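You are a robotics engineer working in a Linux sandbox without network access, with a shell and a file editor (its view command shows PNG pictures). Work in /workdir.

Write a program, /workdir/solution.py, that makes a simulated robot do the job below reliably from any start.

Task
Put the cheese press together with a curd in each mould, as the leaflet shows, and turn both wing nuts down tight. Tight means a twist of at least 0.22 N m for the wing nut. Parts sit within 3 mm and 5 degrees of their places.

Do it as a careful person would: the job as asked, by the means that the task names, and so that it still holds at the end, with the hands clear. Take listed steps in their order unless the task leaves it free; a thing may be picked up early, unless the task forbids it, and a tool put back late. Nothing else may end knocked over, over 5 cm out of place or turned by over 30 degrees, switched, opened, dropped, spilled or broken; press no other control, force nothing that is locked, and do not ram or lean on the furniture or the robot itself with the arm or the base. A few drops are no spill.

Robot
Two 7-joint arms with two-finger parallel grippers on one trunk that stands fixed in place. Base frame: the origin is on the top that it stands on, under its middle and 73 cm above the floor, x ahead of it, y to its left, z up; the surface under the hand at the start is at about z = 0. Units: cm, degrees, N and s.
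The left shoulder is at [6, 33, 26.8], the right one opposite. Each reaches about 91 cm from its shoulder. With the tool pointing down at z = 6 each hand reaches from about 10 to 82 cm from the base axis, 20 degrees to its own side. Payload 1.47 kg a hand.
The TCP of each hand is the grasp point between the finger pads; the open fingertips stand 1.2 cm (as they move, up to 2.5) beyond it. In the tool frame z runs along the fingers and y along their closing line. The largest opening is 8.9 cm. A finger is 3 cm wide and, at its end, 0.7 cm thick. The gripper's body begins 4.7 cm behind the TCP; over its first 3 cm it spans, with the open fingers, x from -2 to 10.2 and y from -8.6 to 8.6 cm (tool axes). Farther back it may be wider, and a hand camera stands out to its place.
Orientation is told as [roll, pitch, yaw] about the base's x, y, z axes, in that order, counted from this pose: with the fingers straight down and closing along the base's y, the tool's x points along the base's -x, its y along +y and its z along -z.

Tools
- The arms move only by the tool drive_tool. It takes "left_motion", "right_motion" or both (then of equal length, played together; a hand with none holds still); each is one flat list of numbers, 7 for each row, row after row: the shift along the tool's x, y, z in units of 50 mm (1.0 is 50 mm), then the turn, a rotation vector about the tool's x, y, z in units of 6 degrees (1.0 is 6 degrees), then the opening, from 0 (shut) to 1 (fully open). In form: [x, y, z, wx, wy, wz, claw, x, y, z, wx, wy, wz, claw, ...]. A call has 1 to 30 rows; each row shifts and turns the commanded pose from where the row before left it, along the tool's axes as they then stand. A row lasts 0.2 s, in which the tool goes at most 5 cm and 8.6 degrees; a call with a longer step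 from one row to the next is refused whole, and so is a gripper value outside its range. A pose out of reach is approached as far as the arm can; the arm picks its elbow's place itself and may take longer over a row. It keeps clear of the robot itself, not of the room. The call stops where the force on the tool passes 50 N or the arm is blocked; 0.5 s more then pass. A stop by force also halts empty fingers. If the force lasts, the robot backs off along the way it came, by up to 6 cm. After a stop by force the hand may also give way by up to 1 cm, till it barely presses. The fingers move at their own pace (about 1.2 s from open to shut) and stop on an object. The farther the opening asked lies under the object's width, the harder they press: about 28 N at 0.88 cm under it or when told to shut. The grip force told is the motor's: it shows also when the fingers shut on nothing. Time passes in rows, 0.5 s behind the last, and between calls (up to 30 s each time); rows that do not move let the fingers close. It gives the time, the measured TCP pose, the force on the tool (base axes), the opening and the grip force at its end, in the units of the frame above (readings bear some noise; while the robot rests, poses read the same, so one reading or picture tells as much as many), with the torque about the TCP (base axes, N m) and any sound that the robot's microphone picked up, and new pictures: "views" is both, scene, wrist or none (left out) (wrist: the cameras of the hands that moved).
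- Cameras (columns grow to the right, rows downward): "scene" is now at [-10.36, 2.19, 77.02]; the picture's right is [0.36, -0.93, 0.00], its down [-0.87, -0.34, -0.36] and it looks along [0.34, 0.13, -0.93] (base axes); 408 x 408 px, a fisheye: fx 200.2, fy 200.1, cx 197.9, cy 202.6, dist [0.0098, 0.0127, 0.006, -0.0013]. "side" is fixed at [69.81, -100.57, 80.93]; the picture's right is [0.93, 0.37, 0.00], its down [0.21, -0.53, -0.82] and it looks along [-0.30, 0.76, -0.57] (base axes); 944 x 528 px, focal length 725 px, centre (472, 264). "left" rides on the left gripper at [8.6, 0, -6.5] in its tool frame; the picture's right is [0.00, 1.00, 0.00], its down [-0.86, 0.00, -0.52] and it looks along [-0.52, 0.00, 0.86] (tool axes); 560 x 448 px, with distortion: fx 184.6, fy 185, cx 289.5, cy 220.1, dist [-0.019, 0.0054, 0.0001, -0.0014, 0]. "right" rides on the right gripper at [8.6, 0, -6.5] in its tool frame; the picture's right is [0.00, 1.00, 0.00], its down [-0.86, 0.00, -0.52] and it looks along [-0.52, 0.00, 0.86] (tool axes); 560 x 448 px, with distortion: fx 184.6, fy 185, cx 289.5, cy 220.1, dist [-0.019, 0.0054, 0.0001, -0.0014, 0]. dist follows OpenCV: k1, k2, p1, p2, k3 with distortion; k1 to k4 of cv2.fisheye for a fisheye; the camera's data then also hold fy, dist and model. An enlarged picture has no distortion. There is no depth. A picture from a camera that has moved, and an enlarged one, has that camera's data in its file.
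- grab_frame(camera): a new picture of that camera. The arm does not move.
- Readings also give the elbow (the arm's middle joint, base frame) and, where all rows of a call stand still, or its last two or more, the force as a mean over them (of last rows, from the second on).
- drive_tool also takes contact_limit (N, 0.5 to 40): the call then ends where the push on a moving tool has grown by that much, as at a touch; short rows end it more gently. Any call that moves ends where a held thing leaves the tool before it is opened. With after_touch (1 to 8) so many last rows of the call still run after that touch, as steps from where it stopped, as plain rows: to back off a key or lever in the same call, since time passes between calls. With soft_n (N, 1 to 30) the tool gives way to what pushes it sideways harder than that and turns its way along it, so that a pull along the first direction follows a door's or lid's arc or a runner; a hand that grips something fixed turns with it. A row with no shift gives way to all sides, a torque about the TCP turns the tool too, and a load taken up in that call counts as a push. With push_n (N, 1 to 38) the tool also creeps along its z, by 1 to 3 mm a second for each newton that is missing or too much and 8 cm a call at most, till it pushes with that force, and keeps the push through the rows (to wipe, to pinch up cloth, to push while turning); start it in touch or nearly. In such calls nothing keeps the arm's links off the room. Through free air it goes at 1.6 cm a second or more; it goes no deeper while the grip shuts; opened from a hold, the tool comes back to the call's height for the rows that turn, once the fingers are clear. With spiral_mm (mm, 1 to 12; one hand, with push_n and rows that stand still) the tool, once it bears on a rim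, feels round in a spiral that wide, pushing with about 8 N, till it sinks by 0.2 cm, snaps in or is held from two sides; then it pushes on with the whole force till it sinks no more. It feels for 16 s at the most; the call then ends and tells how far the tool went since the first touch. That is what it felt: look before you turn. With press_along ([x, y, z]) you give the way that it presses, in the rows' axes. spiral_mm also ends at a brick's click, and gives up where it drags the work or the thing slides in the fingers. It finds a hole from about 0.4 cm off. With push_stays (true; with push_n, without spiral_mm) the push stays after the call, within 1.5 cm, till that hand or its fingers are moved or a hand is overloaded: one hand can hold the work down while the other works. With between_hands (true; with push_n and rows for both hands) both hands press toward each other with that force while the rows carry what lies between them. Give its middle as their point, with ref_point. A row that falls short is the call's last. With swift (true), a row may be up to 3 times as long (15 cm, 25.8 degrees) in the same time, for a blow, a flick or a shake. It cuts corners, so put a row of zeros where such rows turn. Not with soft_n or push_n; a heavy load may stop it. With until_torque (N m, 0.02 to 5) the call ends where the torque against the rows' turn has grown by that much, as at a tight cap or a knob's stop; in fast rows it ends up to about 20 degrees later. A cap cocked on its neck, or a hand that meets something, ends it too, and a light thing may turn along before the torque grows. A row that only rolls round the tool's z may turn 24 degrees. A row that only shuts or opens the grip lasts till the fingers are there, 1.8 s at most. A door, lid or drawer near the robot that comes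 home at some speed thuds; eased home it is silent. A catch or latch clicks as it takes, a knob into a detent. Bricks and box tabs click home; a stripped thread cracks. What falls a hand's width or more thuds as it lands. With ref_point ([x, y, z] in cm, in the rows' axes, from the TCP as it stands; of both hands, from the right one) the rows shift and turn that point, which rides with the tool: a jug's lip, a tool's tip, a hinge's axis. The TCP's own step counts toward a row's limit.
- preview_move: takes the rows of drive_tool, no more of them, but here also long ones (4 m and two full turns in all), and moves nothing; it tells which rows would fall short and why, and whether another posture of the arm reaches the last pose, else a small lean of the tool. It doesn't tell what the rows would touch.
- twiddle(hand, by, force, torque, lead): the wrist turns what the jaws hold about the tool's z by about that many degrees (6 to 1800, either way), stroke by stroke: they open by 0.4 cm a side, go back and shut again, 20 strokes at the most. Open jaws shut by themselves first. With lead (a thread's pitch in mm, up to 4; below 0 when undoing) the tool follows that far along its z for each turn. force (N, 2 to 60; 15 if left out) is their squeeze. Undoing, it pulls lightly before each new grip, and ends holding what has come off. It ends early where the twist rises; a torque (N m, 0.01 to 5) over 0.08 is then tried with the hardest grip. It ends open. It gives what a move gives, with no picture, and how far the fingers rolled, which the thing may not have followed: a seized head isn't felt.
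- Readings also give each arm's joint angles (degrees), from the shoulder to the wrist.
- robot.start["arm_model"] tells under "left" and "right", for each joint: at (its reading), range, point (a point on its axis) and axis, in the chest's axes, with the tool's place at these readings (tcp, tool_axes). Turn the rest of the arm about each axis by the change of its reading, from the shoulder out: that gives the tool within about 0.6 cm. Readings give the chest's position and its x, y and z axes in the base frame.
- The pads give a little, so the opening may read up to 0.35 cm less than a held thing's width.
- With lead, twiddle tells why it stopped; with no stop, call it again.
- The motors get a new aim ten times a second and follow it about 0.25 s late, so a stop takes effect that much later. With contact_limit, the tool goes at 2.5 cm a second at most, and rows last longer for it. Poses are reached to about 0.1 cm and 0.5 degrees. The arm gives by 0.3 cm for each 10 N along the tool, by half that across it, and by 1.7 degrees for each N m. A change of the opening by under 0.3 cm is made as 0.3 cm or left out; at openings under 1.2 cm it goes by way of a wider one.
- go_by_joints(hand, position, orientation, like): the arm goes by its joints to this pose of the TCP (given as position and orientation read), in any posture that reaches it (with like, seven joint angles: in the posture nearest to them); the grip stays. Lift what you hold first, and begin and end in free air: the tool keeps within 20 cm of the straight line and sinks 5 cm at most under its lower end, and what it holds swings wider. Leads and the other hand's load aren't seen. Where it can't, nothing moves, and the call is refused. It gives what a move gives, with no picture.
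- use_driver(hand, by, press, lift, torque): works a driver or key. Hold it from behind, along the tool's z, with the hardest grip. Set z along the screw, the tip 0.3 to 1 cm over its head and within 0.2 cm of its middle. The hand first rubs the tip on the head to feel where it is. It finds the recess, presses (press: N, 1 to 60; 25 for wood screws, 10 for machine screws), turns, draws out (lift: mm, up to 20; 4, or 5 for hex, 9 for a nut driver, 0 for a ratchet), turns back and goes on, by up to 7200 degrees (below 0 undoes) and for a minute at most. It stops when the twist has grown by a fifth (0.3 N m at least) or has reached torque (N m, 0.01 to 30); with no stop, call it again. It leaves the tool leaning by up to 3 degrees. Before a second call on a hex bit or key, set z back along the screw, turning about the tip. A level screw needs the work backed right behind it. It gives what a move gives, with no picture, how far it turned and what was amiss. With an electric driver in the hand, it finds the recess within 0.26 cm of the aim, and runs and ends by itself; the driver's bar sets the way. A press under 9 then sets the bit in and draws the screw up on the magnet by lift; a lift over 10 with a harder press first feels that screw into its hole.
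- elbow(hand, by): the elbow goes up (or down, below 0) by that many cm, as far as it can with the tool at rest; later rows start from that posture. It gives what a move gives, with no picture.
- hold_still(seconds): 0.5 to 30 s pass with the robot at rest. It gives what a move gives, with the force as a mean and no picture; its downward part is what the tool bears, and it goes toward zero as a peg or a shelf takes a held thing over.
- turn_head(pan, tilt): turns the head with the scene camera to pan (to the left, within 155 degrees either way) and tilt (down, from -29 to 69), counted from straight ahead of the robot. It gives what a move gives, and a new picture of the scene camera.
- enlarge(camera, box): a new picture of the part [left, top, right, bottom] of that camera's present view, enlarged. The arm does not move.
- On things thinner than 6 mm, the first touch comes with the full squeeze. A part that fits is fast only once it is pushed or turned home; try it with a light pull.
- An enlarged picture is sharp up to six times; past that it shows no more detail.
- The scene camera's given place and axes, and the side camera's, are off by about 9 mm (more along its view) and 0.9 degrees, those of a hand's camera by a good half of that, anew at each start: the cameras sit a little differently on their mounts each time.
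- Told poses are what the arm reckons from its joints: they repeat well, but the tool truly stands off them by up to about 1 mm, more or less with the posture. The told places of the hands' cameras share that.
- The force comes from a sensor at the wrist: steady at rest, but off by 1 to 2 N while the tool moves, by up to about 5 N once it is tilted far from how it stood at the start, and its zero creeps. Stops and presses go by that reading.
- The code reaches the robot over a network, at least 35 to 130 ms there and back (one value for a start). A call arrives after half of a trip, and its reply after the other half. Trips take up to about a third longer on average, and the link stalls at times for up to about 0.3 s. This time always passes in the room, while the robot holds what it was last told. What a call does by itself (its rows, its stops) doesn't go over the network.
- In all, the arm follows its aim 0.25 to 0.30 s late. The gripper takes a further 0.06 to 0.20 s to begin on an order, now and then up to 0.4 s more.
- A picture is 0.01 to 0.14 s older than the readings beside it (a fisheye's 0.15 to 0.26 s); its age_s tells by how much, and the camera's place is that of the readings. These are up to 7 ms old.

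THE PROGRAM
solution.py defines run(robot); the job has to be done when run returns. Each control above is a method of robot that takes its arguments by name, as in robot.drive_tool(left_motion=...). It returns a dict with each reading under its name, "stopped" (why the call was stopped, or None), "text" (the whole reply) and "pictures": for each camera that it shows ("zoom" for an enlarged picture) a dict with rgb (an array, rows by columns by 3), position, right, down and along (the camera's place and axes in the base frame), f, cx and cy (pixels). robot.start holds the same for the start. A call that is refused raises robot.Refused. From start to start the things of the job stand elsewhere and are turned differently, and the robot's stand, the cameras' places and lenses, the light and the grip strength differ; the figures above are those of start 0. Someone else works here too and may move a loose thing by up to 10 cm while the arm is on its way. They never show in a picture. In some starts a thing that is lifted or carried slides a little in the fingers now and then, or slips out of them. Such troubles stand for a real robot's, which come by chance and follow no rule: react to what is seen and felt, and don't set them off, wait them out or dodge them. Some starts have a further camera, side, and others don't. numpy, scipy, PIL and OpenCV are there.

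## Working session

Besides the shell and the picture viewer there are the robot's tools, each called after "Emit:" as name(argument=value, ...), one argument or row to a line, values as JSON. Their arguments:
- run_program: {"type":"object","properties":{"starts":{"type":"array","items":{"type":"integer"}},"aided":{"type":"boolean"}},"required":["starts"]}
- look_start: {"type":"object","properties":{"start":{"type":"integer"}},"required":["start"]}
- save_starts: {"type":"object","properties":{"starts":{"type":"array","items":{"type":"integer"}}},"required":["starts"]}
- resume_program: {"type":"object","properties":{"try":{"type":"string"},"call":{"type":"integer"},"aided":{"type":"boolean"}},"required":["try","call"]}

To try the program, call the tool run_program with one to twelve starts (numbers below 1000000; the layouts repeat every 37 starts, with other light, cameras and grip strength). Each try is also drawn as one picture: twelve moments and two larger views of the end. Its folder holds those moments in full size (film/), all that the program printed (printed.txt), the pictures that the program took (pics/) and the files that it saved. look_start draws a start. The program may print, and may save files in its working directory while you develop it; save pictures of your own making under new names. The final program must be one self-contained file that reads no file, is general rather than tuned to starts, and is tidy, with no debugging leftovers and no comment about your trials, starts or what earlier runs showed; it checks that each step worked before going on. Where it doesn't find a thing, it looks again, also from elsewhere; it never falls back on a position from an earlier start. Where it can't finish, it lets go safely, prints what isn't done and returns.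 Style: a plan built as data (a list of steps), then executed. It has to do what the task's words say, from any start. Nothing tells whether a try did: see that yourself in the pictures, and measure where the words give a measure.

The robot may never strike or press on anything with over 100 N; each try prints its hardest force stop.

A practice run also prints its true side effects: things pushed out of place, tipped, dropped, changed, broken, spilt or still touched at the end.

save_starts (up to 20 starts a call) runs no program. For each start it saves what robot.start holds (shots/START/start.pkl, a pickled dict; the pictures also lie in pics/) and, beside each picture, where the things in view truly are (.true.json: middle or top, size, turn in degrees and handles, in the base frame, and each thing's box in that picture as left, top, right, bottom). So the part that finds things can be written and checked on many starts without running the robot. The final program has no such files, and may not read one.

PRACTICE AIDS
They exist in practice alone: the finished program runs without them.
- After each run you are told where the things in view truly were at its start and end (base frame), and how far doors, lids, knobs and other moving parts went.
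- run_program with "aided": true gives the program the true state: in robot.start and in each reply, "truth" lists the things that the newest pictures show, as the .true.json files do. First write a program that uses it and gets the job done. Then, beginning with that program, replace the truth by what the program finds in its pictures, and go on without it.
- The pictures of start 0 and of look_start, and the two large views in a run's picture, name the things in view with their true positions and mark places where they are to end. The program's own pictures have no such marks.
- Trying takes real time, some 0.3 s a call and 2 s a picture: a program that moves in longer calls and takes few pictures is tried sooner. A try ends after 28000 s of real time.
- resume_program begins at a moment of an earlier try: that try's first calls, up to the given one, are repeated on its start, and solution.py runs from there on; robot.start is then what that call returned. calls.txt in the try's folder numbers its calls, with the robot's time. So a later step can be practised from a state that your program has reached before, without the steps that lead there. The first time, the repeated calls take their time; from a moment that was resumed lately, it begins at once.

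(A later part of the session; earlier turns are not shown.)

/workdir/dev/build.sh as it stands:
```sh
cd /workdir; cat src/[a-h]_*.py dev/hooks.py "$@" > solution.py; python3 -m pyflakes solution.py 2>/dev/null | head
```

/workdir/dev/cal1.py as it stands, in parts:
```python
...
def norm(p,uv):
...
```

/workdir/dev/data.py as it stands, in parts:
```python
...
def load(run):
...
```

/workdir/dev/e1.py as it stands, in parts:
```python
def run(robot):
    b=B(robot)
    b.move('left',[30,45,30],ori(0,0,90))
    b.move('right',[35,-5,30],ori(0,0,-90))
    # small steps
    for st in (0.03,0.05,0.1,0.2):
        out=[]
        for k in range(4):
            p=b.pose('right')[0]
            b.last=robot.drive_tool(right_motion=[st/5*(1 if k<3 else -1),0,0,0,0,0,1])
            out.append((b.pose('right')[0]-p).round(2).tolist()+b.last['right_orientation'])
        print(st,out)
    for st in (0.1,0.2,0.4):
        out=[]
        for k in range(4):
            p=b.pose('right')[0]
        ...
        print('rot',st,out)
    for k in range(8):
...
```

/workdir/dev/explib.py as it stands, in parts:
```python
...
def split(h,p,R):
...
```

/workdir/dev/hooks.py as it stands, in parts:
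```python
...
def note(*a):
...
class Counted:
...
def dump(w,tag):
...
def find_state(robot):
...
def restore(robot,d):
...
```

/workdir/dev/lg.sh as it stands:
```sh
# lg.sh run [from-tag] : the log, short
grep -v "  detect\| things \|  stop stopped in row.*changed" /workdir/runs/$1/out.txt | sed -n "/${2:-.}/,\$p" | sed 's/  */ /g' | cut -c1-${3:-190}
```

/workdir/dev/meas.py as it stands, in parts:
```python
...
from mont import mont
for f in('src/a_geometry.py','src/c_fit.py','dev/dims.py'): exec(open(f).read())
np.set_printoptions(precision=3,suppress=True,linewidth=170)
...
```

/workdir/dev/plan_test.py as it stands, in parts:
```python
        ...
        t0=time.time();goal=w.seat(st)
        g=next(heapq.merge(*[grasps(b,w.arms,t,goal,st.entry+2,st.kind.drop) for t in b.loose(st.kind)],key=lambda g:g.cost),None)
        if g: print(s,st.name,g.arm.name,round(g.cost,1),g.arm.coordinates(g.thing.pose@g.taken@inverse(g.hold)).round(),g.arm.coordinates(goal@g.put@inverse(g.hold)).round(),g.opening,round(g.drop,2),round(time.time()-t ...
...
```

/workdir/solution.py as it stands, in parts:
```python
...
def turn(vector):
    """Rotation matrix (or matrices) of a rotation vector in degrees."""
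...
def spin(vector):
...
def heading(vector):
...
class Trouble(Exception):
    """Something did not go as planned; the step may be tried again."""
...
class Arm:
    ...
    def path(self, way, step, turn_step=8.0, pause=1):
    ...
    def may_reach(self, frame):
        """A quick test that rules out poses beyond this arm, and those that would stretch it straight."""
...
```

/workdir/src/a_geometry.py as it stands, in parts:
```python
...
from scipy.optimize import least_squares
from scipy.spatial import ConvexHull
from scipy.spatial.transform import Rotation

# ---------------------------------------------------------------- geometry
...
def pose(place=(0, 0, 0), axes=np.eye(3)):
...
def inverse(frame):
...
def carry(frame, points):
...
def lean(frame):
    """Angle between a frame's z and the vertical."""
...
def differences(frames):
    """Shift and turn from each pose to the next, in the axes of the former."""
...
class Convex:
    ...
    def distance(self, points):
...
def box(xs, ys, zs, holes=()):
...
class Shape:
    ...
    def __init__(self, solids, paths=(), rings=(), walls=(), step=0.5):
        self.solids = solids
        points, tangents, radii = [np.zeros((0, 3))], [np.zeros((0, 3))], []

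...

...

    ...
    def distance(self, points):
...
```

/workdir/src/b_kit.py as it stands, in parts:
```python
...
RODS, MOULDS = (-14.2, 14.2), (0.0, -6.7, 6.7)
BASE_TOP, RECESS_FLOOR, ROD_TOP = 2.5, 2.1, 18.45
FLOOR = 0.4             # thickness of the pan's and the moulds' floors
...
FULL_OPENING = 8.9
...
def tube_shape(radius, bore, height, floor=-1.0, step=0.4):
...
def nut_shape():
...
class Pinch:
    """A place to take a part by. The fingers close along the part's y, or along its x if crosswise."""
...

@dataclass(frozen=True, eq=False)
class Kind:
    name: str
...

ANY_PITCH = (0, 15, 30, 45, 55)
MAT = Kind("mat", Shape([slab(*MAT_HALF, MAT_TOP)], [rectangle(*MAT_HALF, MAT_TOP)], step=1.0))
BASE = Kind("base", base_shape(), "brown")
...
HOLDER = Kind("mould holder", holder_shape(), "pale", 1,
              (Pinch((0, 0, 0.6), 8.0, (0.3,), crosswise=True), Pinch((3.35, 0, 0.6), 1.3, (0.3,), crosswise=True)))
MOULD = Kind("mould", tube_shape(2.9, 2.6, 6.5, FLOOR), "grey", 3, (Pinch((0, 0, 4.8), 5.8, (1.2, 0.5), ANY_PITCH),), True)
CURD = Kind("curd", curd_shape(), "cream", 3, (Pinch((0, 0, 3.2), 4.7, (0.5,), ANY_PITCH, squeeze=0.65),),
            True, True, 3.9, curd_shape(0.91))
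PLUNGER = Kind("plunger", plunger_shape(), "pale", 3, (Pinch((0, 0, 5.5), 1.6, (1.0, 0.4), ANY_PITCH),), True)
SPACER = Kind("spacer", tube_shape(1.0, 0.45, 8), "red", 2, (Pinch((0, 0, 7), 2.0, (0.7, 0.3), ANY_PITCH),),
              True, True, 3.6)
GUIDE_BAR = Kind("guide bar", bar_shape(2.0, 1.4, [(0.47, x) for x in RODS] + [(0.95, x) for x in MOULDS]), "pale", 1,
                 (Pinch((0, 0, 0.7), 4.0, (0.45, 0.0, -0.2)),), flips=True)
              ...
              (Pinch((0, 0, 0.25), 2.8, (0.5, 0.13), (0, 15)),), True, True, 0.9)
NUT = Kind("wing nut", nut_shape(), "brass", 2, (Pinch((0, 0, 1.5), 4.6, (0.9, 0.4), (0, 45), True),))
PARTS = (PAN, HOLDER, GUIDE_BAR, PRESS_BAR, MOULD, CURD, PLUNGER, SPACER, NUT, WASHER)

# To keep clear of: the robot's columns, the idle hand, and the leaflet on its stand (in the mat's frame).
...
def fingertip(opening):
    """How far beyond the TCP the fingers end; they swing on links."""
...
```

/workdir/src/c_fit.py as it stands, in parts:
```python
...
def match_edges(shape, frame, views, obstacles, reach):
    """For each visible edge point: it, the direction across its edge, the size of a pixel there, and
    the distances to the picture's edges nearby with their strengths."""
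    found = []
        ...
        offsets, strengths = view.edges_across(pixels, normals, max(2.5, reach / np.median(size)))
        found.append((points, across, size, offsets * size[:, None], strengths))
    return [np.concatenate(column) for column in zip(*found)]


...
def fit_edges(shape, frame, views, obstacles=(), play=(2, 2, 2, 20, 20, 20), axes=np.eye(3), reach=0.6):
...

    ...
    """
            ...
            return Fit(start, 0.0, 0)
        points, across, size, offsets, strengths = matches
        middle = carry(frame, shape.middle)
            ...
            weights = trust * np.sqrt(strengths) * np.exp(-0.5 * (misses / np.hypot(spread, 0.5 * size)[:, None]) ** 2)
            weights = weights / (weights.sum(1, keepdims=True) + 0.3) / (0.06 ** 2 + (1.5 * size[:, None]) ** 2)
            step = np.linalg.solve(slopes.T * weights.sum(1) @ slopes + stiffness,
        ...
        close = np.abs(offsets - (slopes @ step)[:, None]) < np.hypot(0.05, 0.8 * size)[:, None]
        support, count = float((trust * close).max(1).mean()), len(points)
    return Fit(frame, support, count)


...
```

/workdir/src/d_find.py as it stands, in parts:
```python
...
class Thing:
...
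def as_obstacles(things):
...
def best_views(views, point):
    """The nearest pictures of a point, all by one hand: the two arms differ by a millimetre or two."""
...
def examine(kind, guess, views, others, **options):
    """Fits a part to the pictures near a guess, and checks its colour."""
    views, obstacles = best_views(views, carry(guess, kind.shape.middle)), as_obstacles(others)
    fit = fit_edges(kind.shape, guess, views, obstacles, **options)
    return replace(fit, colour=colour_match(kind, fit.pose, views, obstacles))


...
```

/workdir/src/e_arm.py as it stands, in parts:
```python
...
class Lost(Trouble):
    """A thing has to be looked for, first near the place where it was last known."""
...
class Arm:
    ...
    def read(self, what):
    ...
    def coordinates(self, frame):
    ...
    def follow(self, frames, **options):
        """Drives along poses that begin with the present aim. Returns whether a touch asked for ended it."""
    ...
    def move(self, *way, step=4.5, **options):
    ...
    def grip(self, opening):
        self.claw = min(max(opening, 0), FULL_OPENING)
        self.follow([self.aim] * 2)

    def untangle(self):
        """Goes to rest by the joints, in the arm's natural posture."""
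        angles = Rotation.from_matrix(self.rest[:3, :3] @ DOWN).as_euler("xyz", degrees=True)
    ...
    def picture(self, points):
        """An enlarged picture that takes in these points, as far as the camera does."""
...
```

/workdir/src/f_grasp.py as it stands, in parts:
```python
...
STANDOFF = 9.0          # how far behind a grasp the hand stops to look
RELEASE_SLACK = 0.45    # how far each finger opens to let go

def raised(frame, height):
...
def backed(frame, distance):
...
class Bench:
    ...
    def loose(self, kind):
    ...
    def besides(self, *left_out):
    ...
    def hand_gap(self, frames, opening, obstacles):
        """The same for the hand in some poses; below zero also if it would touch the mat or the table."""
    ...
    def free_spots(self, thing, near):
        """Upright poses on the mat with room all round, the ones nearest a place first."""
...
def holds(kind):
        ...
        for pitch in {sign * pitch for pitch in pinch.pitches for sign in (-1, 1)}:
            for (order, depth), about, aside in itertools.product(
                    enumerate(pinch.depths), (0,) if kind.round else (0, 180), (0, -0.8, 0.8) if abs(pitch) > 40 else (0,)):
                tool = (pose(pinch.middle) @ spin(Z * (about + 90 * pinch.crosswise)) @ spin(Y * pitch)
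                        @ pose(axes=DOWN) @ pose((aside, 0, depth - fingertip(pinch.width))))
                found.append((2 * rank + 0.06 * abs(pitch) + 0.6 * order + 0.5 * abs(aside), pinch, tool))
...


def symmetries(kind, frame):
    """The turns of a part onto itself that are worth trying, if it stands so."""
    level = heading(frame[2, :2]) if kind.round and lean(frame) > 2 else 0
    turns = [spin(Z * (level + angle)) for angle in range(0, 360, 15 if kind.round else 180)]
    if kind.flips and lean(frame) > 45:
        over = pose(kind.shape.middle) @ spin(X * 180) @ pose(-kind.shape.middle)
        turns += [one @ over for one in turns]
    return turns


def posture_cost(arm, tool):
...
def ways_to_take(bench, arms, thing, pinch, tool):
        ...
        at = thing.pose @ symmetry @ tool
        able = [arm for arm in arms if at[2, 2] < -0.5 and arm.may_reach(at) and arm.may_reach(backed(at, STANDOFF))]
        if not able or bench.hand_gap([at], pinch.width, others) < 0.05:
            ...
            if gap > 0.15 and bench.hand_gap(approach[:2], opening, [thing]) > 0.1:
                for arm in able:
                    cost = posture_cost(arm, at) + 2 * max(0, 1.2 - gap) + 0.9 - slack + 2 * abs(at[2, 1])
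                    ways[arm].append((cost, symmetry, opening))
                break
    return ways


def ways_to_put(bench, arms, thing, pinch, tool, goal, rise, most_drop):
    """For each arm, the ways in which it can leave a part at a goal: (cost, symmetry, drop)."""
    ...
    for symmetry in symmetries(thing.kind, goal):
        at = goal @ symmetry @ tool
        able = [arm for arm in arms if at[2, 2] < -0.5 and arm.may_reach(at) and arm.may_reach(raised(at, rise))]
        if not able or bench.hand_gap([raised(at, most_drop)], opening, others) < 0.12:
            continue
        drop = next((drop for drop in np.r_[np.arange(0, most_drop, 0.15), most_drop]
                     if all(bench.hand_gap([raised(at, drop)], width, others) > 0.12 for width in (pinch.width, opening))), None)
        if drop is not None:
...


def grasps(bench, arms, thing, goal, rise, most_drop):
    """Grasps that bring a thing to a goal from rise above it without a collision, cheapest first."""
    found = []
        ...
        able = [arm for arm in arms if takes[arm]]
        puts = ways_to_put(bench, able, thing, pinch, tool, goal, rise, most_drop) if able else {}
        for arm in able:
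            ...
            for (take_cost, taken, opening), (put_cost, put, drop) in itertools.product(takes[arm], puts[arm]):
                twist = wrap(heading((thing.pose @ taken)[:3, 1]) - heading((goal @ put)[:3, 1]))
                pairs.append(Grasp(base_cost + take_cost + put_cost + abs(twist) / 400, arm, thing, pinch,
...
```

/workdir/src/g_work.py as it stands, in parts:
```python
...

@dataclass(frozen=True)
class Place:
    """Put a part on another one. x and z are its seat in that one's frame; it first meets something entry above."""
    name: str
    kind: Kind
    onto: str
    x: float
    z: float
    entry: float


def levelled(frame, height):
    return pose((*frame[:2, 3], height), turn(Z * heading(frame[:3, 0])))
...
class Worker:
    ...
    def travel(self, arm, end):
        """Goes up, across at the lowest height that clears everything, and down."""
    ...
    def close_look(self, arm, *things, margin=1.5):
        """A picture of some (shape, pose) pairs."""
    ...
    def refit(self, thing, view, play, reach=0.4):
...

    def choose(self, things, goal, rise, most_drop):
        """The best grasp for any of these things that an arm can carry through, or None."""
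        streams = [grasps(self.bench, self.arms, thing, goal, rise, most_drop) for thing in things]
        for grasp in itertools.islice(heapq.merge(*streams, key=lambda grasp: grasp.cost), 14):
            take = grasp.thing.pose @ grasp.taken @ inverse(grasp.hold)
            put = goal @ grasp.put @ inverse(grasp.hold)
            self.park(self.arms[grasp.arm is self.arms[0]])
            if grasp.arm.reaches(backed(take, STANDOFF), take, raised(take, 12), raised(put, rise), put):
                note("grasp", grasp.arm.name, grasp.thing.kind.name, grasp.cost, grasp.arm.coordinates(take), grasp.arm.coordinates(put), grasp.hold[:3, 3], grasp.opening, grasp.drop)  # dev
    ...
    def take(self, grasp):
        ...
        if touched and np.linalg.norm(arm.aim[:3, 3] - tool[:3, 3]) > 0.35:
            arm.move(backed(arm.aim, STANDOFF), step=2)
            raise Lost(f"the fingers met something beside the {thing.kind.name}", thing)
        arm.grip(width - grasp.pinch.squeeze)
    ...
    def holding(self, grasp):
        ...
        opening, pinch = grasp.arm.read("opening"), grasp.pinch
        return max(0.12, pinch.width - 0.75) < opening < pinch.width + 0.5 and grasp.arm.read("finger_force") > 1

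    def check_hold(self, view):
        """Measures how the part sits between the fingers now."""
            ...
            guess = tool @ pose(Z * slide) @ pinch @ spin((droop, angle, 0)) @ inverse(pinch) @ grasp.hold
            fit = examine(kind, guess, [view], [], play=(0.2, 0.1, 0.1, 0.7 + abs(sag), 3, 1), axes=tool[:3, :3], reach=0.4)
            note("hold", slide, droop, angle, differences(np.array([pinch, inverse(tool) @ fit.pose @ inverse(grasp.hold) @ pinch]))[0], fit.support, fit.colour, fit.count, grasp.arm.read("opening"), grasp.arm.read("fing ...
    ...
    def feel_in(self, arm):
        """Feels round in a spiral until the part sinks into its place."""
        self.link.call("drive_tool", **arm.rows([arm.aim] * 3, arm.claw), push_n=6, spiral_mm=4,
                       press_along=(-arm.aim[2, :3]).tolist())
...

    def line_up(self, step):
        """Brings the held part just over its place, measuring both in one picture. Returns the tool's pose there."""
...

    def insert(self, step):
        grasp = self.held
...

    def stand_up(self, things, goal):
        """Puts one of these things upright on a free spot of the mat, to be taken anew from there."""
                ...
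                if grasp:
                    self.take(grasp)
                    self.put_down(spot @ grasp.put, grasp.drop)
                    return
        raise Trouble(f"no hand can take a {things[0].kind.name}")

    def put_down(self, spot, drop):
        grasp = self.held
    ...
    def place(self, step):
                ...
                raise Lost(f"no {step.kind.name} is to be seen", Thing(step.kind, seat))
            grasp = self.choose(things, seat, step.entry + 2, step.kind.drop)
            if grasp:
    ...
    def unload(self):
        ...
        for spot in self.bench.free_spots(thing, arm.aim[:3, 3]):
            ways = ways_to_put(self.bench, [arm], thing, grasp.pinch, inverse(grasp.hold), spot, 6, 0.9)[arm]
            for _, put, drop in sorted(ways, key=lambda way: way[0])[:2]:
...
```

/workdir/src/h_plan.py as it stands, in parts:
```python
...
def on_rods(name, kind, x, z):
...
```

View /tmp/m.jpg

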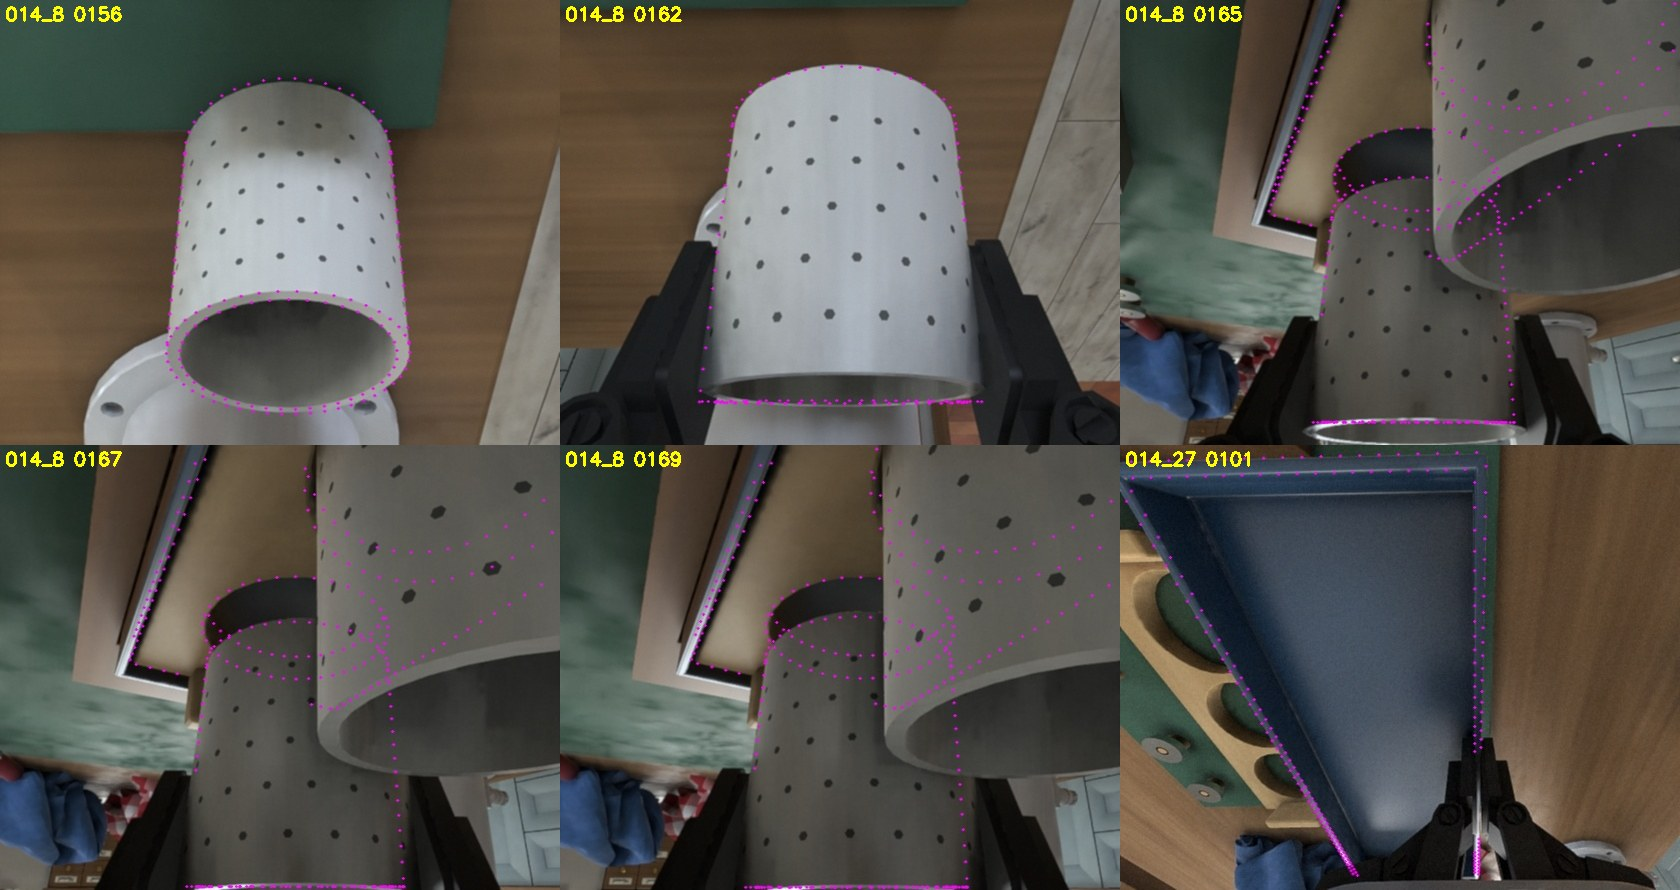

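```bash
cd /workdir; python3 - <<'E'
p='src/a_geometry.py';s=open(p).read()
s=s.replace("        self.solids = solids\n        points, tangents","        self.solids, self.step = solids, step\n        points, tangents")
open(p,'w').write(s)
p='src/c_fit.py';s=open(p).read()
s=s.replace('''    """For each visible edge point: it, the direction across its edge, the size of a pixel there, and
    the distances to the picture's edges nearby with their strengths."""''','''    """For each visible edge point: it, the direction across its edge, the size of a pixel there, its say
    (less where edges crowd in the picture), and the distances to the picture's edges nearby with their strengths."""''')
s=s.replace("""        found.append((points, across, size, offsets * size[:, None], strengths))
""","""        apart = cdist(pixels, pixels, "sqeuclidean") * (size[:, None] / (0.4 * shape.step)) ** 2
        say = 1.1 / np.exp(-0.5 * np.minimum(apart, 30, dtype=np.float32)).sum(1)
        found.append((points, across, size, say, offsets * size[:, None], strengths))
""")
s=s.replace("points, across, size, offsets, strengths = matches","points, across, size, say, offsets, strengths = matches")
s=s.replace("""            weights = weights / (weights.sum(1, keepdims=True) + 0.3) / (0.06 ** 2 + (1.5 * size[:, None]) ** 2)""",
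"""            weights = weights * (say / (weights.sum(1) + 0.3) / (0.06 ** 2 + (1.5 * size) ** 2))[:, None]""")
s=s.replace("support, count = float((trust * close).max(1).mean()), len(points)","support, count = np.average((trust * close).max(1), weights=say), round(say.sum())")
open(p,'w').write(s)
p='src/a_geometry.py';s=open(p).read()
s=s.replace("from scipy.spatial import ConvexHull\n","from scipy.spatial import ConvexHull\nfrom scipy.spatial.distance import cdist\n")
open(p,'w').write(s)
p='src/d_find.py';s=open(p).read()
s=s.replace("""    views, obstacles = best_views(views, carry(guess, kind.shape.middle)), as_obstacles(others)
""","""    views = best_views(views, carry(guess, kind.shape.middle)) if len(views) > 1 else views
    obstacles = as_obstacles(others)
""")
open(p,'w').write(s)
p='src/b_kit.py';s=open(p).read()
s=s.replace("""MOULD = Kind("mould", tube_shape(2.9, 2.6, 6.5, FLOOR), "grey", 3, (Pinch((0, 0, 4.8), 5.8, (1.2, 0.5), ANY_PITCH),), True)""",
"""MOULD = Kind("mould", tube_shape(2.9, 2.6, 6.5, FLOOR), "grey", 3,
             (Pinch((0, 0, 4.8), 5.8, (1.2, 0.5), ANY_PITCH), Pinch((0, 0, 2.5), 5.8, (0.8,), (90, 135))), True)""")
s=s.replace("""SPACER = Kind("spacer", tube_shape(1.0, 0.45, 8), "red", 2, (Pinch((0, 0, 7), 2.0, (0.7, 0.3), ANY_PITCH),),
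              True, True, 3.6)""","""SPACER = Kind("spacer", tube_shape(1.0, 0.45, 8), "red", 2,
              (Pinch((0, 0, 7), 2.0, (0.9, 0.3), ANY_PITCH), Pinch((0, 0, 4.5), 2.0, (0.7, 0.3), (45, 55, 90))),
              True, True, 3.6)""")
s=s.replace("BASE_TOP, RECESS_FLOOR, ROD_TOP = 2.5, 2.1, 18.45","BASE_TOP, RECESS_FLOOR, ROD_TOP = 2.55, 2.1, 18.45")
open(p,'w').write(s)
p='src/f_grasp.py';s=open(p).read()
s=s.replace("""                for arm in able:
                    cost = posture_cost(arm, at) + 2 * max(0, 1.2 - gap) + 0.9 - slack + 2 * abs(at[2, 1])
                    ways[arm].append((cost, symmetry, opening))
""","""                # Cloths and other clutter lie beside the mat, so the hand keeps to it where it can.
                off_mat = max(0, MAT.shape.distance(carry(inverse(bench.mat.pose), backed(at, 2)[:3, 3]) * [1, 1, 0]))
                cost = 2 * max(0, 1.2 - gap) + 0.9 - slack + 2 * abs(at[2, 1]) + 0.4 * off_mat
                for arm in able:
                    ways[arm].append((cost + posture_cost(arm, at), symmetry, opening))
""")
open(p,'w').write(s)
p='src/e_arm.py';s=open(p).read()
s=s.replace("""        self.claw = min(max(opening, 0), FULL_OPENING)
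        self.follow([self.aim] * 2)
""","""        self.claw = min(max(opening, 0), FULL_OPENING)
        for _ in range(2):
            with contextlib.suppress(Trouble):
                return self.follow([self.aim] * 2)
""")
open(p,'w').write(s)
p='src/g_work.py';s=open(p).read()
s=s.replace("return max(0.12, pinch.width - 0.75) < opening","return max(0.12, pinch.width - 0.95) < opening")
s=s.replace("fit = examine(kind, guess, [view], [], play=(0.2, 0.1, 0.1, 0.7 + abs(sag), 3, 1), axes=tool[:3, :3], reach=0.4)",
"""fit = examine(kind, guess, [view], self.bench.besides(grasp.thing), axes=tool[:3, :3],
                          play=(0.2, 0.1, 0.1, 0.7 + abs(sag), 3, 1), reach=0.4)""")
s=s.replace("push_n=6, spiral_mm=4","push_n=3, spiral_mm=4")
a=s.index("    def line_up(self");b=s.index("    def insert(self")
s=s[:a]+'''    def measure_place(self, step, view, play):
        """Corrects the pose of what a part is to go onto, as this arm sees it from here."""
        parent = self.built[step.onto]
        fit = self.refit(parent, view, (play, play, 0.04, 0.01, 0.01, 0.3))
        if fit.count > 40 and fit.support < 0.35:
            raise Lost(f"the place for {step.name} is not as it should be", parent)
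        if fit.support > 0.55:
            parent.pose = levelled(fit.pose, parent.pose[2, 3])

    def sight(self, step, grasp):
        """Measures a part's place with the hand still empty, for the part will hide it."""
        arm, seat = grasp.arm, self.seat(step)
        arm.claw = FULL_OPENING
        with contextlib.suppress(Trouble):
            self.travel(arm, raised(seat @ grasp.put @ inverse(grasp.hold), step.entry + (12 if step.x == 0 else 4)))
            self.measure_place(step, self.close_look(arm, (step.kind.shape, raised(seat, step.entry - 2)), margin=3), 0.3)

    def line_up(self, step):
        """Brings the held part over its place, measuring both in one picture. Returns the tool's pose there."""
        grasp = self.held
        arm, shape = grasp.arm, step.kind.shape

        def tool():
            return self.seat(step) @ grasp.put @ inverse(grasp.hold)

        self.travel(arm, raised(tool(), step.entry + HOVER))
        for _ in range(3):
            mouth = raised(self.seat(step), step.entry - 2)
            view = self.close_look(arm, (shape, arm.pose @ grasp.hold), (shape, mouth), margin=2.5)
            self.check_hold(view)
            grasp.thing.pose = view.tool @ grasp.hold
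            self.measure_place(step, view, 0.15)
            hover = raised(tool(), step.entry + HOVER)
            miss = differences(np.array([hover, view.tool]))[0]
            if np.linalg.norm(miss[:3]) < 0.3 and np.linalg.norm(miss[3:]) < 2:
                break
            arm.move(hover, step=0.5)
        arm.move(raised(tool(), step.entry + 1.2), step=0.8)
        return tool()

'''+s[b:]
s=s.replace("step.entry + 2, step.kind.drop)","step.entry + HOVER, step.kind.drop)")
s=s.replace("""        self.take(grasp)
        self.insert(step)
""","""        if step.onto == "base":
            self.sight(step, grasp)
        self.take(grasp)
        self.insert(step)
""")
s=s.replace("""            arm.move(backed(arm.aim, STANDOFF), step=2)
            raise Lost(f"the fingers met""","""            self.bench.fixtures.append(Thing(SNAG, pose(backed(arm.aim, -fingertip(arm.claw))[:3, 3])))
            arm.move(backed(arm.aim, STANDOFF), step=2)
            raise Lost(f"the fingers met""") if False else s
open(p,'w').write(s)
p='src/f_grasp.py';s=open(p).read()
s=s.replace("RELEASE_SLACK = 0.45 ","HOVER = 3.2             # how far above its place a held part is lined up\nRELEASE_SLACK = 0.45 ")
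open(p,'w').write(s)
E
cat > dev/r2.py <<'E'
def snap(arm,frame,tag):
    v=arm.picture(carry(frame,box((-3,3),(-3,3),(-1.5,3)).corners));cv2.imwrite(f'sn_{tag}.jpg',v.rgb[...,::-1]);return v
def rd(arm,tag):
    note(tag,arm.pose[:3,3],round(arm.coordinates(arm.pose)[5],1),'F',arm.read('force'),'M',arm.link.reply[arm.name+'_moment'],arm.read('opening'),arm.read('finger_force'),[l for l in arm.link.reply['text'].split('\n') if 'sound' in l or 'hear' in l])
def run(robot):
    global _W
    robot=Counted(robot);d=find_state(robot)
    _W=w=restore(robot,d)
    try:
        st=on_rods("nut 1",NUT,RODS[0],ROD_TOP-0.3)
        note([(t.pose[:3,3],t.pose[:3,2],t.pose[:3,0]) for t in w.bench.loose(NUT)])
        for k in range(2):
            ly=[t for t in w.bench.loose(NUT) if lean(t.pose)>20]
            w.stand_up(ly,w.seat(st));
            t=[t for t in w.bench.loose(NUT) if lean(t.pose)<20 and t in ly][0]
            arm=min(w.arms,key=lambda a:np.linalg.norm(a.aim[:3,3]-t.middle))
            w.refit(t,w.close_look(arm,(NUT.shape,t.pose)),(0.5,0.5,0.05,2,2,10),0.6)
            dump(w,f'n{k}')
    except Exception: note(traceback.format_exc()[-700:])
    note('real',time.time()-_T0)
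E
bash dev/build.sh dev/r2.py; sed -i 's/rated/rated/' dev/det.py; cat dev/det.py
```

```text
exec(open('/workdir/dev/off.py').read())
LOG=[]
def DEBUG(kind,rated,g): LOG.append((kind.name,' '.join(f'({t:.2f} m{m:.2f} n{f.count} {f.pose[:3,3].round().astype(int)} {lean(f.pose):.0f})' for (f,t),(_,m) in list(zip(rated,g))[:4])))
for run in sys.argv[1:]:
    s=int(run.split('start')[1])%37;V=survey(run);T=truth(s);t0=time.time();LOG.clear()
    w=[t for t in T if 'washer' in t['name']][0]['centre'];off=np.array([w[0]-48,w[1]-43,0])
    mat=Thing(MAT,pose(off+[36,4,0],turn(Z*90)));m=mat.pose[:3,3]
    hull=Hull(V,m+[-33,-56,.2],m+[26,56,10],{k.colour for k in(BASE,*PARTS)},[Thing(LEAFLET,mat.pose)]+[Thing(COLUMN,pose(p)) for p in((0,0,0),(6,33,0),(6,-33,0))]);t1=time.time()
    known=[];tt=[]
    for k in(BASE,*PARTS):
        t=time.time();known+=detect(k,k.count,hull,V,mat,known);tt.append(round(time.time()-t,1))
    print(run,len(known),'hull',round(t1-t0,1),tt)
    for t in T:
        k=kind_of(t['name']);c=[x for x in known if x.kind is k]
        b=min(c,key=lambda x:np.linalg.norm(x.middle-t['centre'])) if c else None
        if b is None or np.linalg.norm(b.middle-t['centre'])>.5 or abs(lean(b.pose)-t['tilt'])>4: print('  BAD',t['name'],t['centre'],t['tilt'],b and (b.middle,lean(b.pose)))
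    print('  ',[(x.kind.name,x.middle.round(1).tolist(),round(lean(x.pose)),float(round(x.pose[2,0],2))) for x in known if x.kind in(NUT,WASHER,BASE)])
    if os.environ.get('V'):
        for l in LOG: print('    ',l)
    cv2.imwrite(f'tmp/det_{run}.png',mont([overlay(v,[(x.kind.shape,x.pose) for x in known]) for v in(V[2],V[6],V[11],V[12])],2))
```

Emit:
resume_program(
  try="014_start0",
  call=409,
)

```text
start 0: the program ran to its end; ended at 611 s after 0 calls; force stops 0; side effects: none; picture: runs/015_start0/film.png
truly, at the start (base frame, cm): blue whey pan middle [26.0, 34.5, 2.0], turned -90.0 degrees; mould holder middle [38.8, 34.5, 2.7], turned -90.0 degrees; cheese mould middle [15.6, -9.0, 3.3], turned 92.0 degrees; curd round middle [31.7, -17.9, 3.1], turned 167.0 degrees; wooden plunger middle [39.7, -20.2, 4.6], turned -93.0 degrees; cheese mould middle [24.3, -23.2, 4.3], turned -91.0 degrees; curd round middle [33.2, -26.5, 3.1], turned -90.0 degrees; wooden plunger middle [41.5, -26.5, 4.6], turned -90.0 degrees; cheese mould middle [20.6, -35.1, 4.3], turned -96.0 degrees; curd round middle [33.2, -35.0, 3.1], turned -90.0 degrees; wooden plunger middle [53.9, -33.9, 4.1], turned 77.0 degrees; pale guide bar middle [23.5, 4.0, 1.7], turned -90.0 degrees; dark press bar middle [48.6, -3.7, 1.9], turned 82.0 degrees; red spacer middle [50.4, 33.4, 5.0], turned -134.0 degrees; thick washer middle [48.0, 43.0, 2.1], turned -90.0 degrees; red spacer middle [48.0, 25.5, 5.0], turned -90.0 degrees
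truly, at the end (base frame, cm): blue whey pan middle [35.4, 3.9, 4.1], turned -90.0 degrees; mould holder middle [35.3, 3.8, 5.2], turned -90.0 degrees; cheese mould middle [35.4, 3.8, 6.7], turned 97.0 degrees; curd round middle [35.5, 3.6, 6.0], turned 162.0 degrees; wooden plunger middle [35.5, 3.8, 11.7], turned -91.0 degrees; cheese mould middle [35.3, -2.9, 6.7], turned -84.0 degrees; curd round middle [35.4, -3.2, 6.0], turned -85.0 degrees; wooden plunger middle [35.4, -2.9, 11.7], turned -92.0 degrees; cheese mould middle [35.4, 10.4, 6.7], turned -84.0 degrees; curd round middle [35.5, 10.2, 6.0], turned -85.0 degrees; wooden plunger middle [35.5, 10.4, 11.7], turned 75.0 degrees; pale guide bar middle [35.5, 3.9, 12.3], turned -90.0 degrees; dark press bar middle [35.6, 4.0, 16.2], turned 90.0 degrees; red spacer middle [35.5, -10.3, 7.6], turned -143.0 degrees; thick washer middle [35.5, 18.1, 17.3], turned -88.0 degrees; red spacer middle [35.6, 18.2, 7.6], turned -81.0 degrees
```

```bash
cd /workdir; bash dev/lg.sh 015_start0 . 400; ls runs/014_start0/pics | sed -n 1,60p | tr '\n' ' '
```

```text
 0.0 #0 resume 0.10 17
 611.4 #409 [(array([ 48.21, -26.08, 1.86]), array([ 0.16, -0.99, 0.02]), array([0.99, 0.16, 0.01])), (array([ 45.68, -38.09, 1.86]), array([ 0.94, -0.35, 0.03]), array([0.35, 0.94, 0.01]))]
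 611.4 #409 Traceback (most recent call last):
 File "solution.py", line 1594, in run
 w.stand_up(ly,w.seat(st));
 ~~~~~~~~~~^^^^^^^^^^^^^^^
 File "solution.py", line 1420, in stand_up
 raise Trouble(f"no hand can take a {things[0].kind.name}")
<run_path>.Trouble: no hand can take a wing nut

 611.4 #409 real 791.34
000_left.json 000_left.png 000_right.json 000_right.png 000_scene.json 000_scene.png 000_side.json 000_side.png 008_zoom.json 008_zoom.png 012_zoom.json 012_zoom.png 015_zoom.json 015_zoom.png 019_zoom.json 019_zoom.png 022_zoom.json 022_zoom.png 026_zoom.json 026_zoom.png 029_zoom.json 029_zoom.png 033_zoom.json 033_zoom.png 036_zoom.json 036_zoom.png 040_zoom.json 040_zoom.png 049_zoom.json 049_zoom.png 052_zoom.json 052_zoom.png 056_zoom.json 056_zoom.png 059_zoom.json 059_zoom.png 063_zoom.json 063_zoom.png 066_zoom.json 066_zoom.png 070_zoom.json 070_zoom.png 073_zoom.json 073_zoom.png 077_zoom.json 077_zoom.png 088_zoom.json 088_zoom.png 095_zoom.json 095_zoom.png 099_zoom.json 099_zoom.png 106_zoom.json 106_zoom.png 110_zoom.json 110_zoom.png 117_zoom.json 117_zoom.png 121_zoom.json 121_zoom.png 
```

```bash
cd /workdir; python3 - <<'E'
p='src/b_kit.py';s=open(p).read()
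a=s.index("@dataclass(frozen=True)\nclass Pinch");b=s.index("@dataclass(frozen=True, eq=False)\nclass Kind")
s=s[:a]+'''@dataclass(frozen=True)
class Pinch:
    """A place to take a part by. Unless frame turns it, the hand comes from above and closes along the part's y."""
    middle: tuple
    width: float
    depths: tuple                       # how far past the middle the fingertips may go, best first
    pitches: tuple = (0,)               # how far the hand may lean about the closing line
    frame: tuple = (0, 0, 0)
    squeeze: float = 1.0                # how far under the width the fingers are told to close


'''+s[b:]
s=s.replace("ANY_PITCH = (0, 15, 30, 45, 55)\n","ANY_PITCH = (0, 15, 30, 45, 57)\nLENGTHWISE, ENDWISE = (0, 0, 90), (90, 0, 0)\n")
s=s.replace("(45, 55, 90)","(33, 45, 57, 90)")
s=s.replace("crosswise=True","frame=LENGTHWISE")
s=s.replace("""NUT = Kind("wing nut", nut_shape(), "brass", 2, (Pinch((0, 0, 1.5), 4.6, (0.9, 0.4), (0, 45), True),))""",
"""NUT = Kind("wing nut", nut_shape(), "brass", 2,
           (Pinch((0, 0, 1.4), 4.6, (0.9, 0.6, 0.4), (0, 32, 90), LENGTHWISE),
            Pinch((0, 0, 1.14), 2.28, (0.68, 0.5), (0, 8), ENDWISE)))""")
open(p,'w').write(s)
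p='src/f_grasp.py';s=open(p).read()
s=s.replace("""            for (order, depth), about, aside in itertools.product(
                    enumerate(pinch.depths), (0,) if kind.round else (0, 180), (0, -0.8, 0.8) if abs(pitch) > 40 else (0,)):
                tool = (pose(pinch.middle) @ spin(Z * (about + 90 * pinch.crosswise)) @ spin(Y * pitch)
""","""            asides = (0, -0.95, 0.95) if 30 < abs(pitch) < 90 else (0,)
            for (order, depth), about, aside in itertools.product(enumerate(pinch.depths), (0, 180)[:2 - kind.round], asides):
                tool = (pose(pinch.middle) @ spin(pinch.frame) @ spin(Z * about) @ spin(Y * pitch)
""")
s=s.replace('''def symmetries(kind, frame):
    """The turns of a part onto itself that are worth trying, if it stands so."""
    level = heading(frame[2, :2]) if kind.round and lean(frame) > 2 else 0
    turns = [spin(Z * (level + angle)) for angle in range(0, 360, 15 if kind.round else 180)]
    if kind.flips and lean(frame) > 45:
''','''def symmetries(kind, frame):
    """The turns of a part onto itself that are worth trying, if it stands so."""
    level = heading(frame[2, :2]) if kind.round and lean(frame) > 2 else 0
    any_way = kind.round and lean(frame) < 60
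    turns = [spin(Z * (level + angle)) for angle in range(0, 360, 15 if any_way else 180)]
    if kind.flips and lean(frame) > 45:
''')
a=s.index("def ways_to_put(");b=s.index("        at = goal @ symmetry @ tool")
s=s[:a]+'''def ways_to_put(bench, arms, thing, pinch, tool, goal):
    """For each arm, the ways in which it can leave a part at a goal: (cost, symmetry, drop)."""
    ways, others = {arm: [] for arm in arms}, bench.besides(thing)
    opening = min(pinch.width + 2 * RELEASE_SLACK, FULL_OPENING)
    turns = [spin(Z * angle) for angle in range(0, 360, 15)] if goal.any_turn else symmetries(thing.kind, goal.pose)
    for symmetry in turns:
'''+s[b:]
s=s.replace("""        at = goal @ symmetry @ tool
        able = [arm for arm in arms if at[2, 2] < -0.5 and arm.may_reach(at) and arm.may_reach(raised(at, rise))]
        if not able or bench.hand_gap([raised(at, most_drop)], opening, others) < 0.12:
            continue
        drop = next((drop for drop in np.r_[np.arange(0, most_drop, 0.15), most_drop]
""","""        at = goal.pose @ symmetry @ tool
        able = [arm for arm in arms if lean(at) > 180 - goal.lean and arm.may_reach(at) and arm.may_reach(raised(at, goal.rise))]
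        if not able or bench.hand_gap([raised(at, goal.drop)], opening, others) < 0.12:
            continue
        drop = next((drop for drop in np.r_[np.arange(0, goal.drop, 0.15), goal.drop]
""")
s=s.replace("""def grasps(bench, arms, thing, goal, rise, most_drop):
    \"\"\"Grasps that bring a thing to a goal from rise above it without a collision, cheapest first.\"\"\"""","""def grasps(bench, arms, thing, goal):
    \"\"\"Grasps that bring a thing to a goal without a collision, cheapest first.\"\"\"""")
s=s.replace("tool, goal, rise, most_drop) if able","tool, goal) if able").replace("heading((goal @ put)[:3, 1]))","heading((goal.pose @ put)[:3, 1]))")
s=s.replace("if at[2, 2] < -0.5 and arm.may_reach(at) and arm.may_reach(backed(at, STANDOFF))","if lean(at) > 118 and arm.may_reach(at) and arm.may_reach(backed(at, STANDOFF))")
s=s.replace('''@dataclass
class Grasp:''','''@dataclass
class Goal:
    """Where a part is to go."""
    pose: np.ndarray
    rise: float = 6.0       # it comes down from this far above
    drop: float = 0.6       # it may be let go this far above
    lean: float = 62.0      # the hand may lean this far
    any_turn: bool = False


@dataclass
class Grasp:''')
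s=s.replace('''def grasps(bench''','''def on_its_side(kind, spot, bearing):
    """A part laid on a spot, with its top toward a bearing."""
    frame = pose(spot[:3, 3], turn(Z * (bearing + 90)) @ turn(X * 90)) @ pose(-kind.shape.middle)
    return raised(frame, spot[2, 3] - carry(frame, kind.shape.corners)[:, 2].min())


def grasps(bench''')
open(p,'w').write(s)
p='src/g_work.py';s=open(p).read()
s=s.replace("def choose(self, things, goal, rise, most_drop):","def choose(self, things, goal):").replace("thing, goal, rise, most_drop) for thing in things]","thing, goal) for thing in things]")
s=s.replace("put = goal @ grasp.put @ inverse(grasp.hold)","put = goal.pose @ grasp.put @ inverse(grasp.hold)").replace("raised(put, rise), put)","raised(put, goal.rise), put)")
a=s.index("    def stand_up(self");b=s.index("    def put_down(self")
s=s[:a]+'''    def waypoints(self, things, seat):
        """(thing, goal) pairs that would make a thing easier to take: upright on a free spot, or else
        laid there so that it can be stood up."""
        spots = [(thing, spot) for thing in things for spot in self.bench.free_spots(thing, (2 * seat[:3, 3] + thing.middle) / 3)]
        yield from ((thing, Goal(spot, any_turn=True)) for thing, spot in spots)
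        for thing, spot in spots:
            for aside, arm in itertools.product((0, 45, -45, 90, -90), self.arms):
                laid, present = on_its_side(thing.kind, spot, heading(arm.shoulder - spot[:3, 3]) + aside), thing.pose
                thing.pose = laid
                can_stand = next(grasps(self.bench, [arm], thing, Goal(spot, any_turn=True)), None)
                thing.pose = present
                if can_stand and thing.kind.shape.reach < 6:
                    yield thing, Goal(laid, drop=0.3)

    def rearrange(self, things, seat):
        """Moves one of these things, which no hand can bring to its seat as it is, to where one can."""
        for thing, goal in self.waypoints(things, seat):
            grasp = self.choose([thing], goal)
            if grasp:
                self.take(grasp)
                self.put_down(goal.pose @ grasp.put, grasp.drop)
                return thing
        raise Trouble(f"no hand can take a {things[0].kind.name}")

'''+s[b:]
s=s.replace("""            grasp = self.choose(things, seat, step.entry + HOVER, step.kind.drop)
            if grasp:
                break
            self.stand_up(things, seat)
""","""            grasp = self.choose(things, Goal(seat, step.entry + HOVER, step.kind.drop))
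            if grasp:
                break
            self.rearrange(things, seat)
""")
s=s.replace("inverse(grasp.hold), spot, 6, 0.9)[arm]","inverse(grasp.hold), Goal(spot, drop=0.9))[arm]")
open(p,'w').write(s)
p='dev/plan_test.py';s=open(p).read()
s=s.replace("t,goal,st.entry+2,st.kind.drop)","t,Goal(goal,st.entry+HOVER,st.kind.drop))")
open(p,'w').write(s)
p='dev/r2.py';s=open(p).read()
a=s.index("        for k in range(2):");b=s.index("    except Exception")
s=s[:a]+'''        for k in range(4):
            ly=[t for t in w.bench.loose(NUT) if lean(t.pose)>20]
            if not ly: break
            t=w.rearrange(ly,w.seat(st))
            arm=min(w.arms,key=lambda a:np.linalg.norm(a.aim[:3,3]-t.middle))
            w.refit(t,w.close_look(arm,(NUT.shape,t.pose)),(0.5,0.5,0.05,2,2,10),0.6)
            dump(w,f'n{k}')
'''+s[b:]
open(p,'w').write(s)
E
cat > dev/offs.py <<'E'
import sys,glob;sys.path.insert(0,'/workdir/dev')
exec(compile(open('/workdir/solution.py').read(),'solution.py','exec'))
def note(*a): print(*[f'{x:.2f}' if isinstance(x,(float,np.floating)) else x for x in a])
class R: pass
def load_state(path):
    s=int(path.split('start')[1].split('/')[0])%37
    r=R();r.start=pickle.load(open(f'/workdir/shots/{s}/start.pkl','rb'));w=restore(r,pickle.load(open(path,'rb')))
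    for a in w.arms: a.reaches=lambda *way,a=a: all(map(a.may_reach,way))
    w.park=lambda a:None
    return w
E
cat > /tmp/t.py <<'E'
exec(open('/workdir/dev/offs.py').read())
for f in sorted(glob.glob('/workdir/runs/014*/state_00.pkl')):
    w=load_state(f);print(f,[(t.middle,round(lean(t.pose)),round(np.degrees(np.arcsin(t.pose[2,0]))),round(heading(t.pose[:3,2]))) for t in w.bench.loose(NUT)])
w=load_state('/workdir/runs/014_start0/state_17.pkl');seat=w.built['base'].pose
for t in w.bench.loose(NUT):
    t0=time.time()
    for th,g in w.waypoints([t],seat):
        gr=w.choose([th],g);print('  ',g.pose[:3,3],lean(g.pose),bool(gr),time.time()-t0)
        if gr:break
E
bash dev/build.sh dev/r2.py; python3 /tmp/t.py
```

```text
/workdir/runs/014_start0/state_00.pkl [(array([ 48.4 , -27.21,   1.88]), 89, 1, -81), (array([ 46.75, -38.49,   1.9 ]), 88, 0, -21)]
/workdir/runs/014_start27/state_00.pkl [(array([ 39.74, -64.95,   1.86]), 90, 0, -146), (array([ 49.87, -55.44,   1.87]), 90, 1, 79)]
/workdir/runs/014_start8/state_00.pkl [(array([ 47.36, -22.56,   1.89]), 88, -3, -5), (array([ 42.63, -31.5 ,   1.87]), 89, 1, 94)]
grasp right wing nut 7.85 [42.83  5.97  3.72 56.42  8.85 93.63] [ 34.93  17.24   3.52 -22.68  22.58  27.89] [-0.21  0.    3.11] 6.40 0.45
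   [ 38.07 -23.94   1.  ] 4.461733181176626e-05 True 0.6390461921691895
   [ 34.07 -23.95   1.  ] 4.461733181176626e-05 False 0.34607577323913574
   [ 26.07 -23.97   1.  ] 4.461733181176626e-05 False 0.40479612350463867
   [ 30.09 -29.96   1.  ] 4.461733181176626e-05 False 0.4596116542816162
grasp right wing nut 2.83 [41.06 -7.67  3.71 -0.38 -1.81 76.99] [  29.5    17.87    3.67    0.     -0.   -126.63] [ 0.   -1.14  1.81] 4.08 0.00
   [ 35.15 -24.31   1.86] 89.99999999999999 True 0.8665440082550049
```

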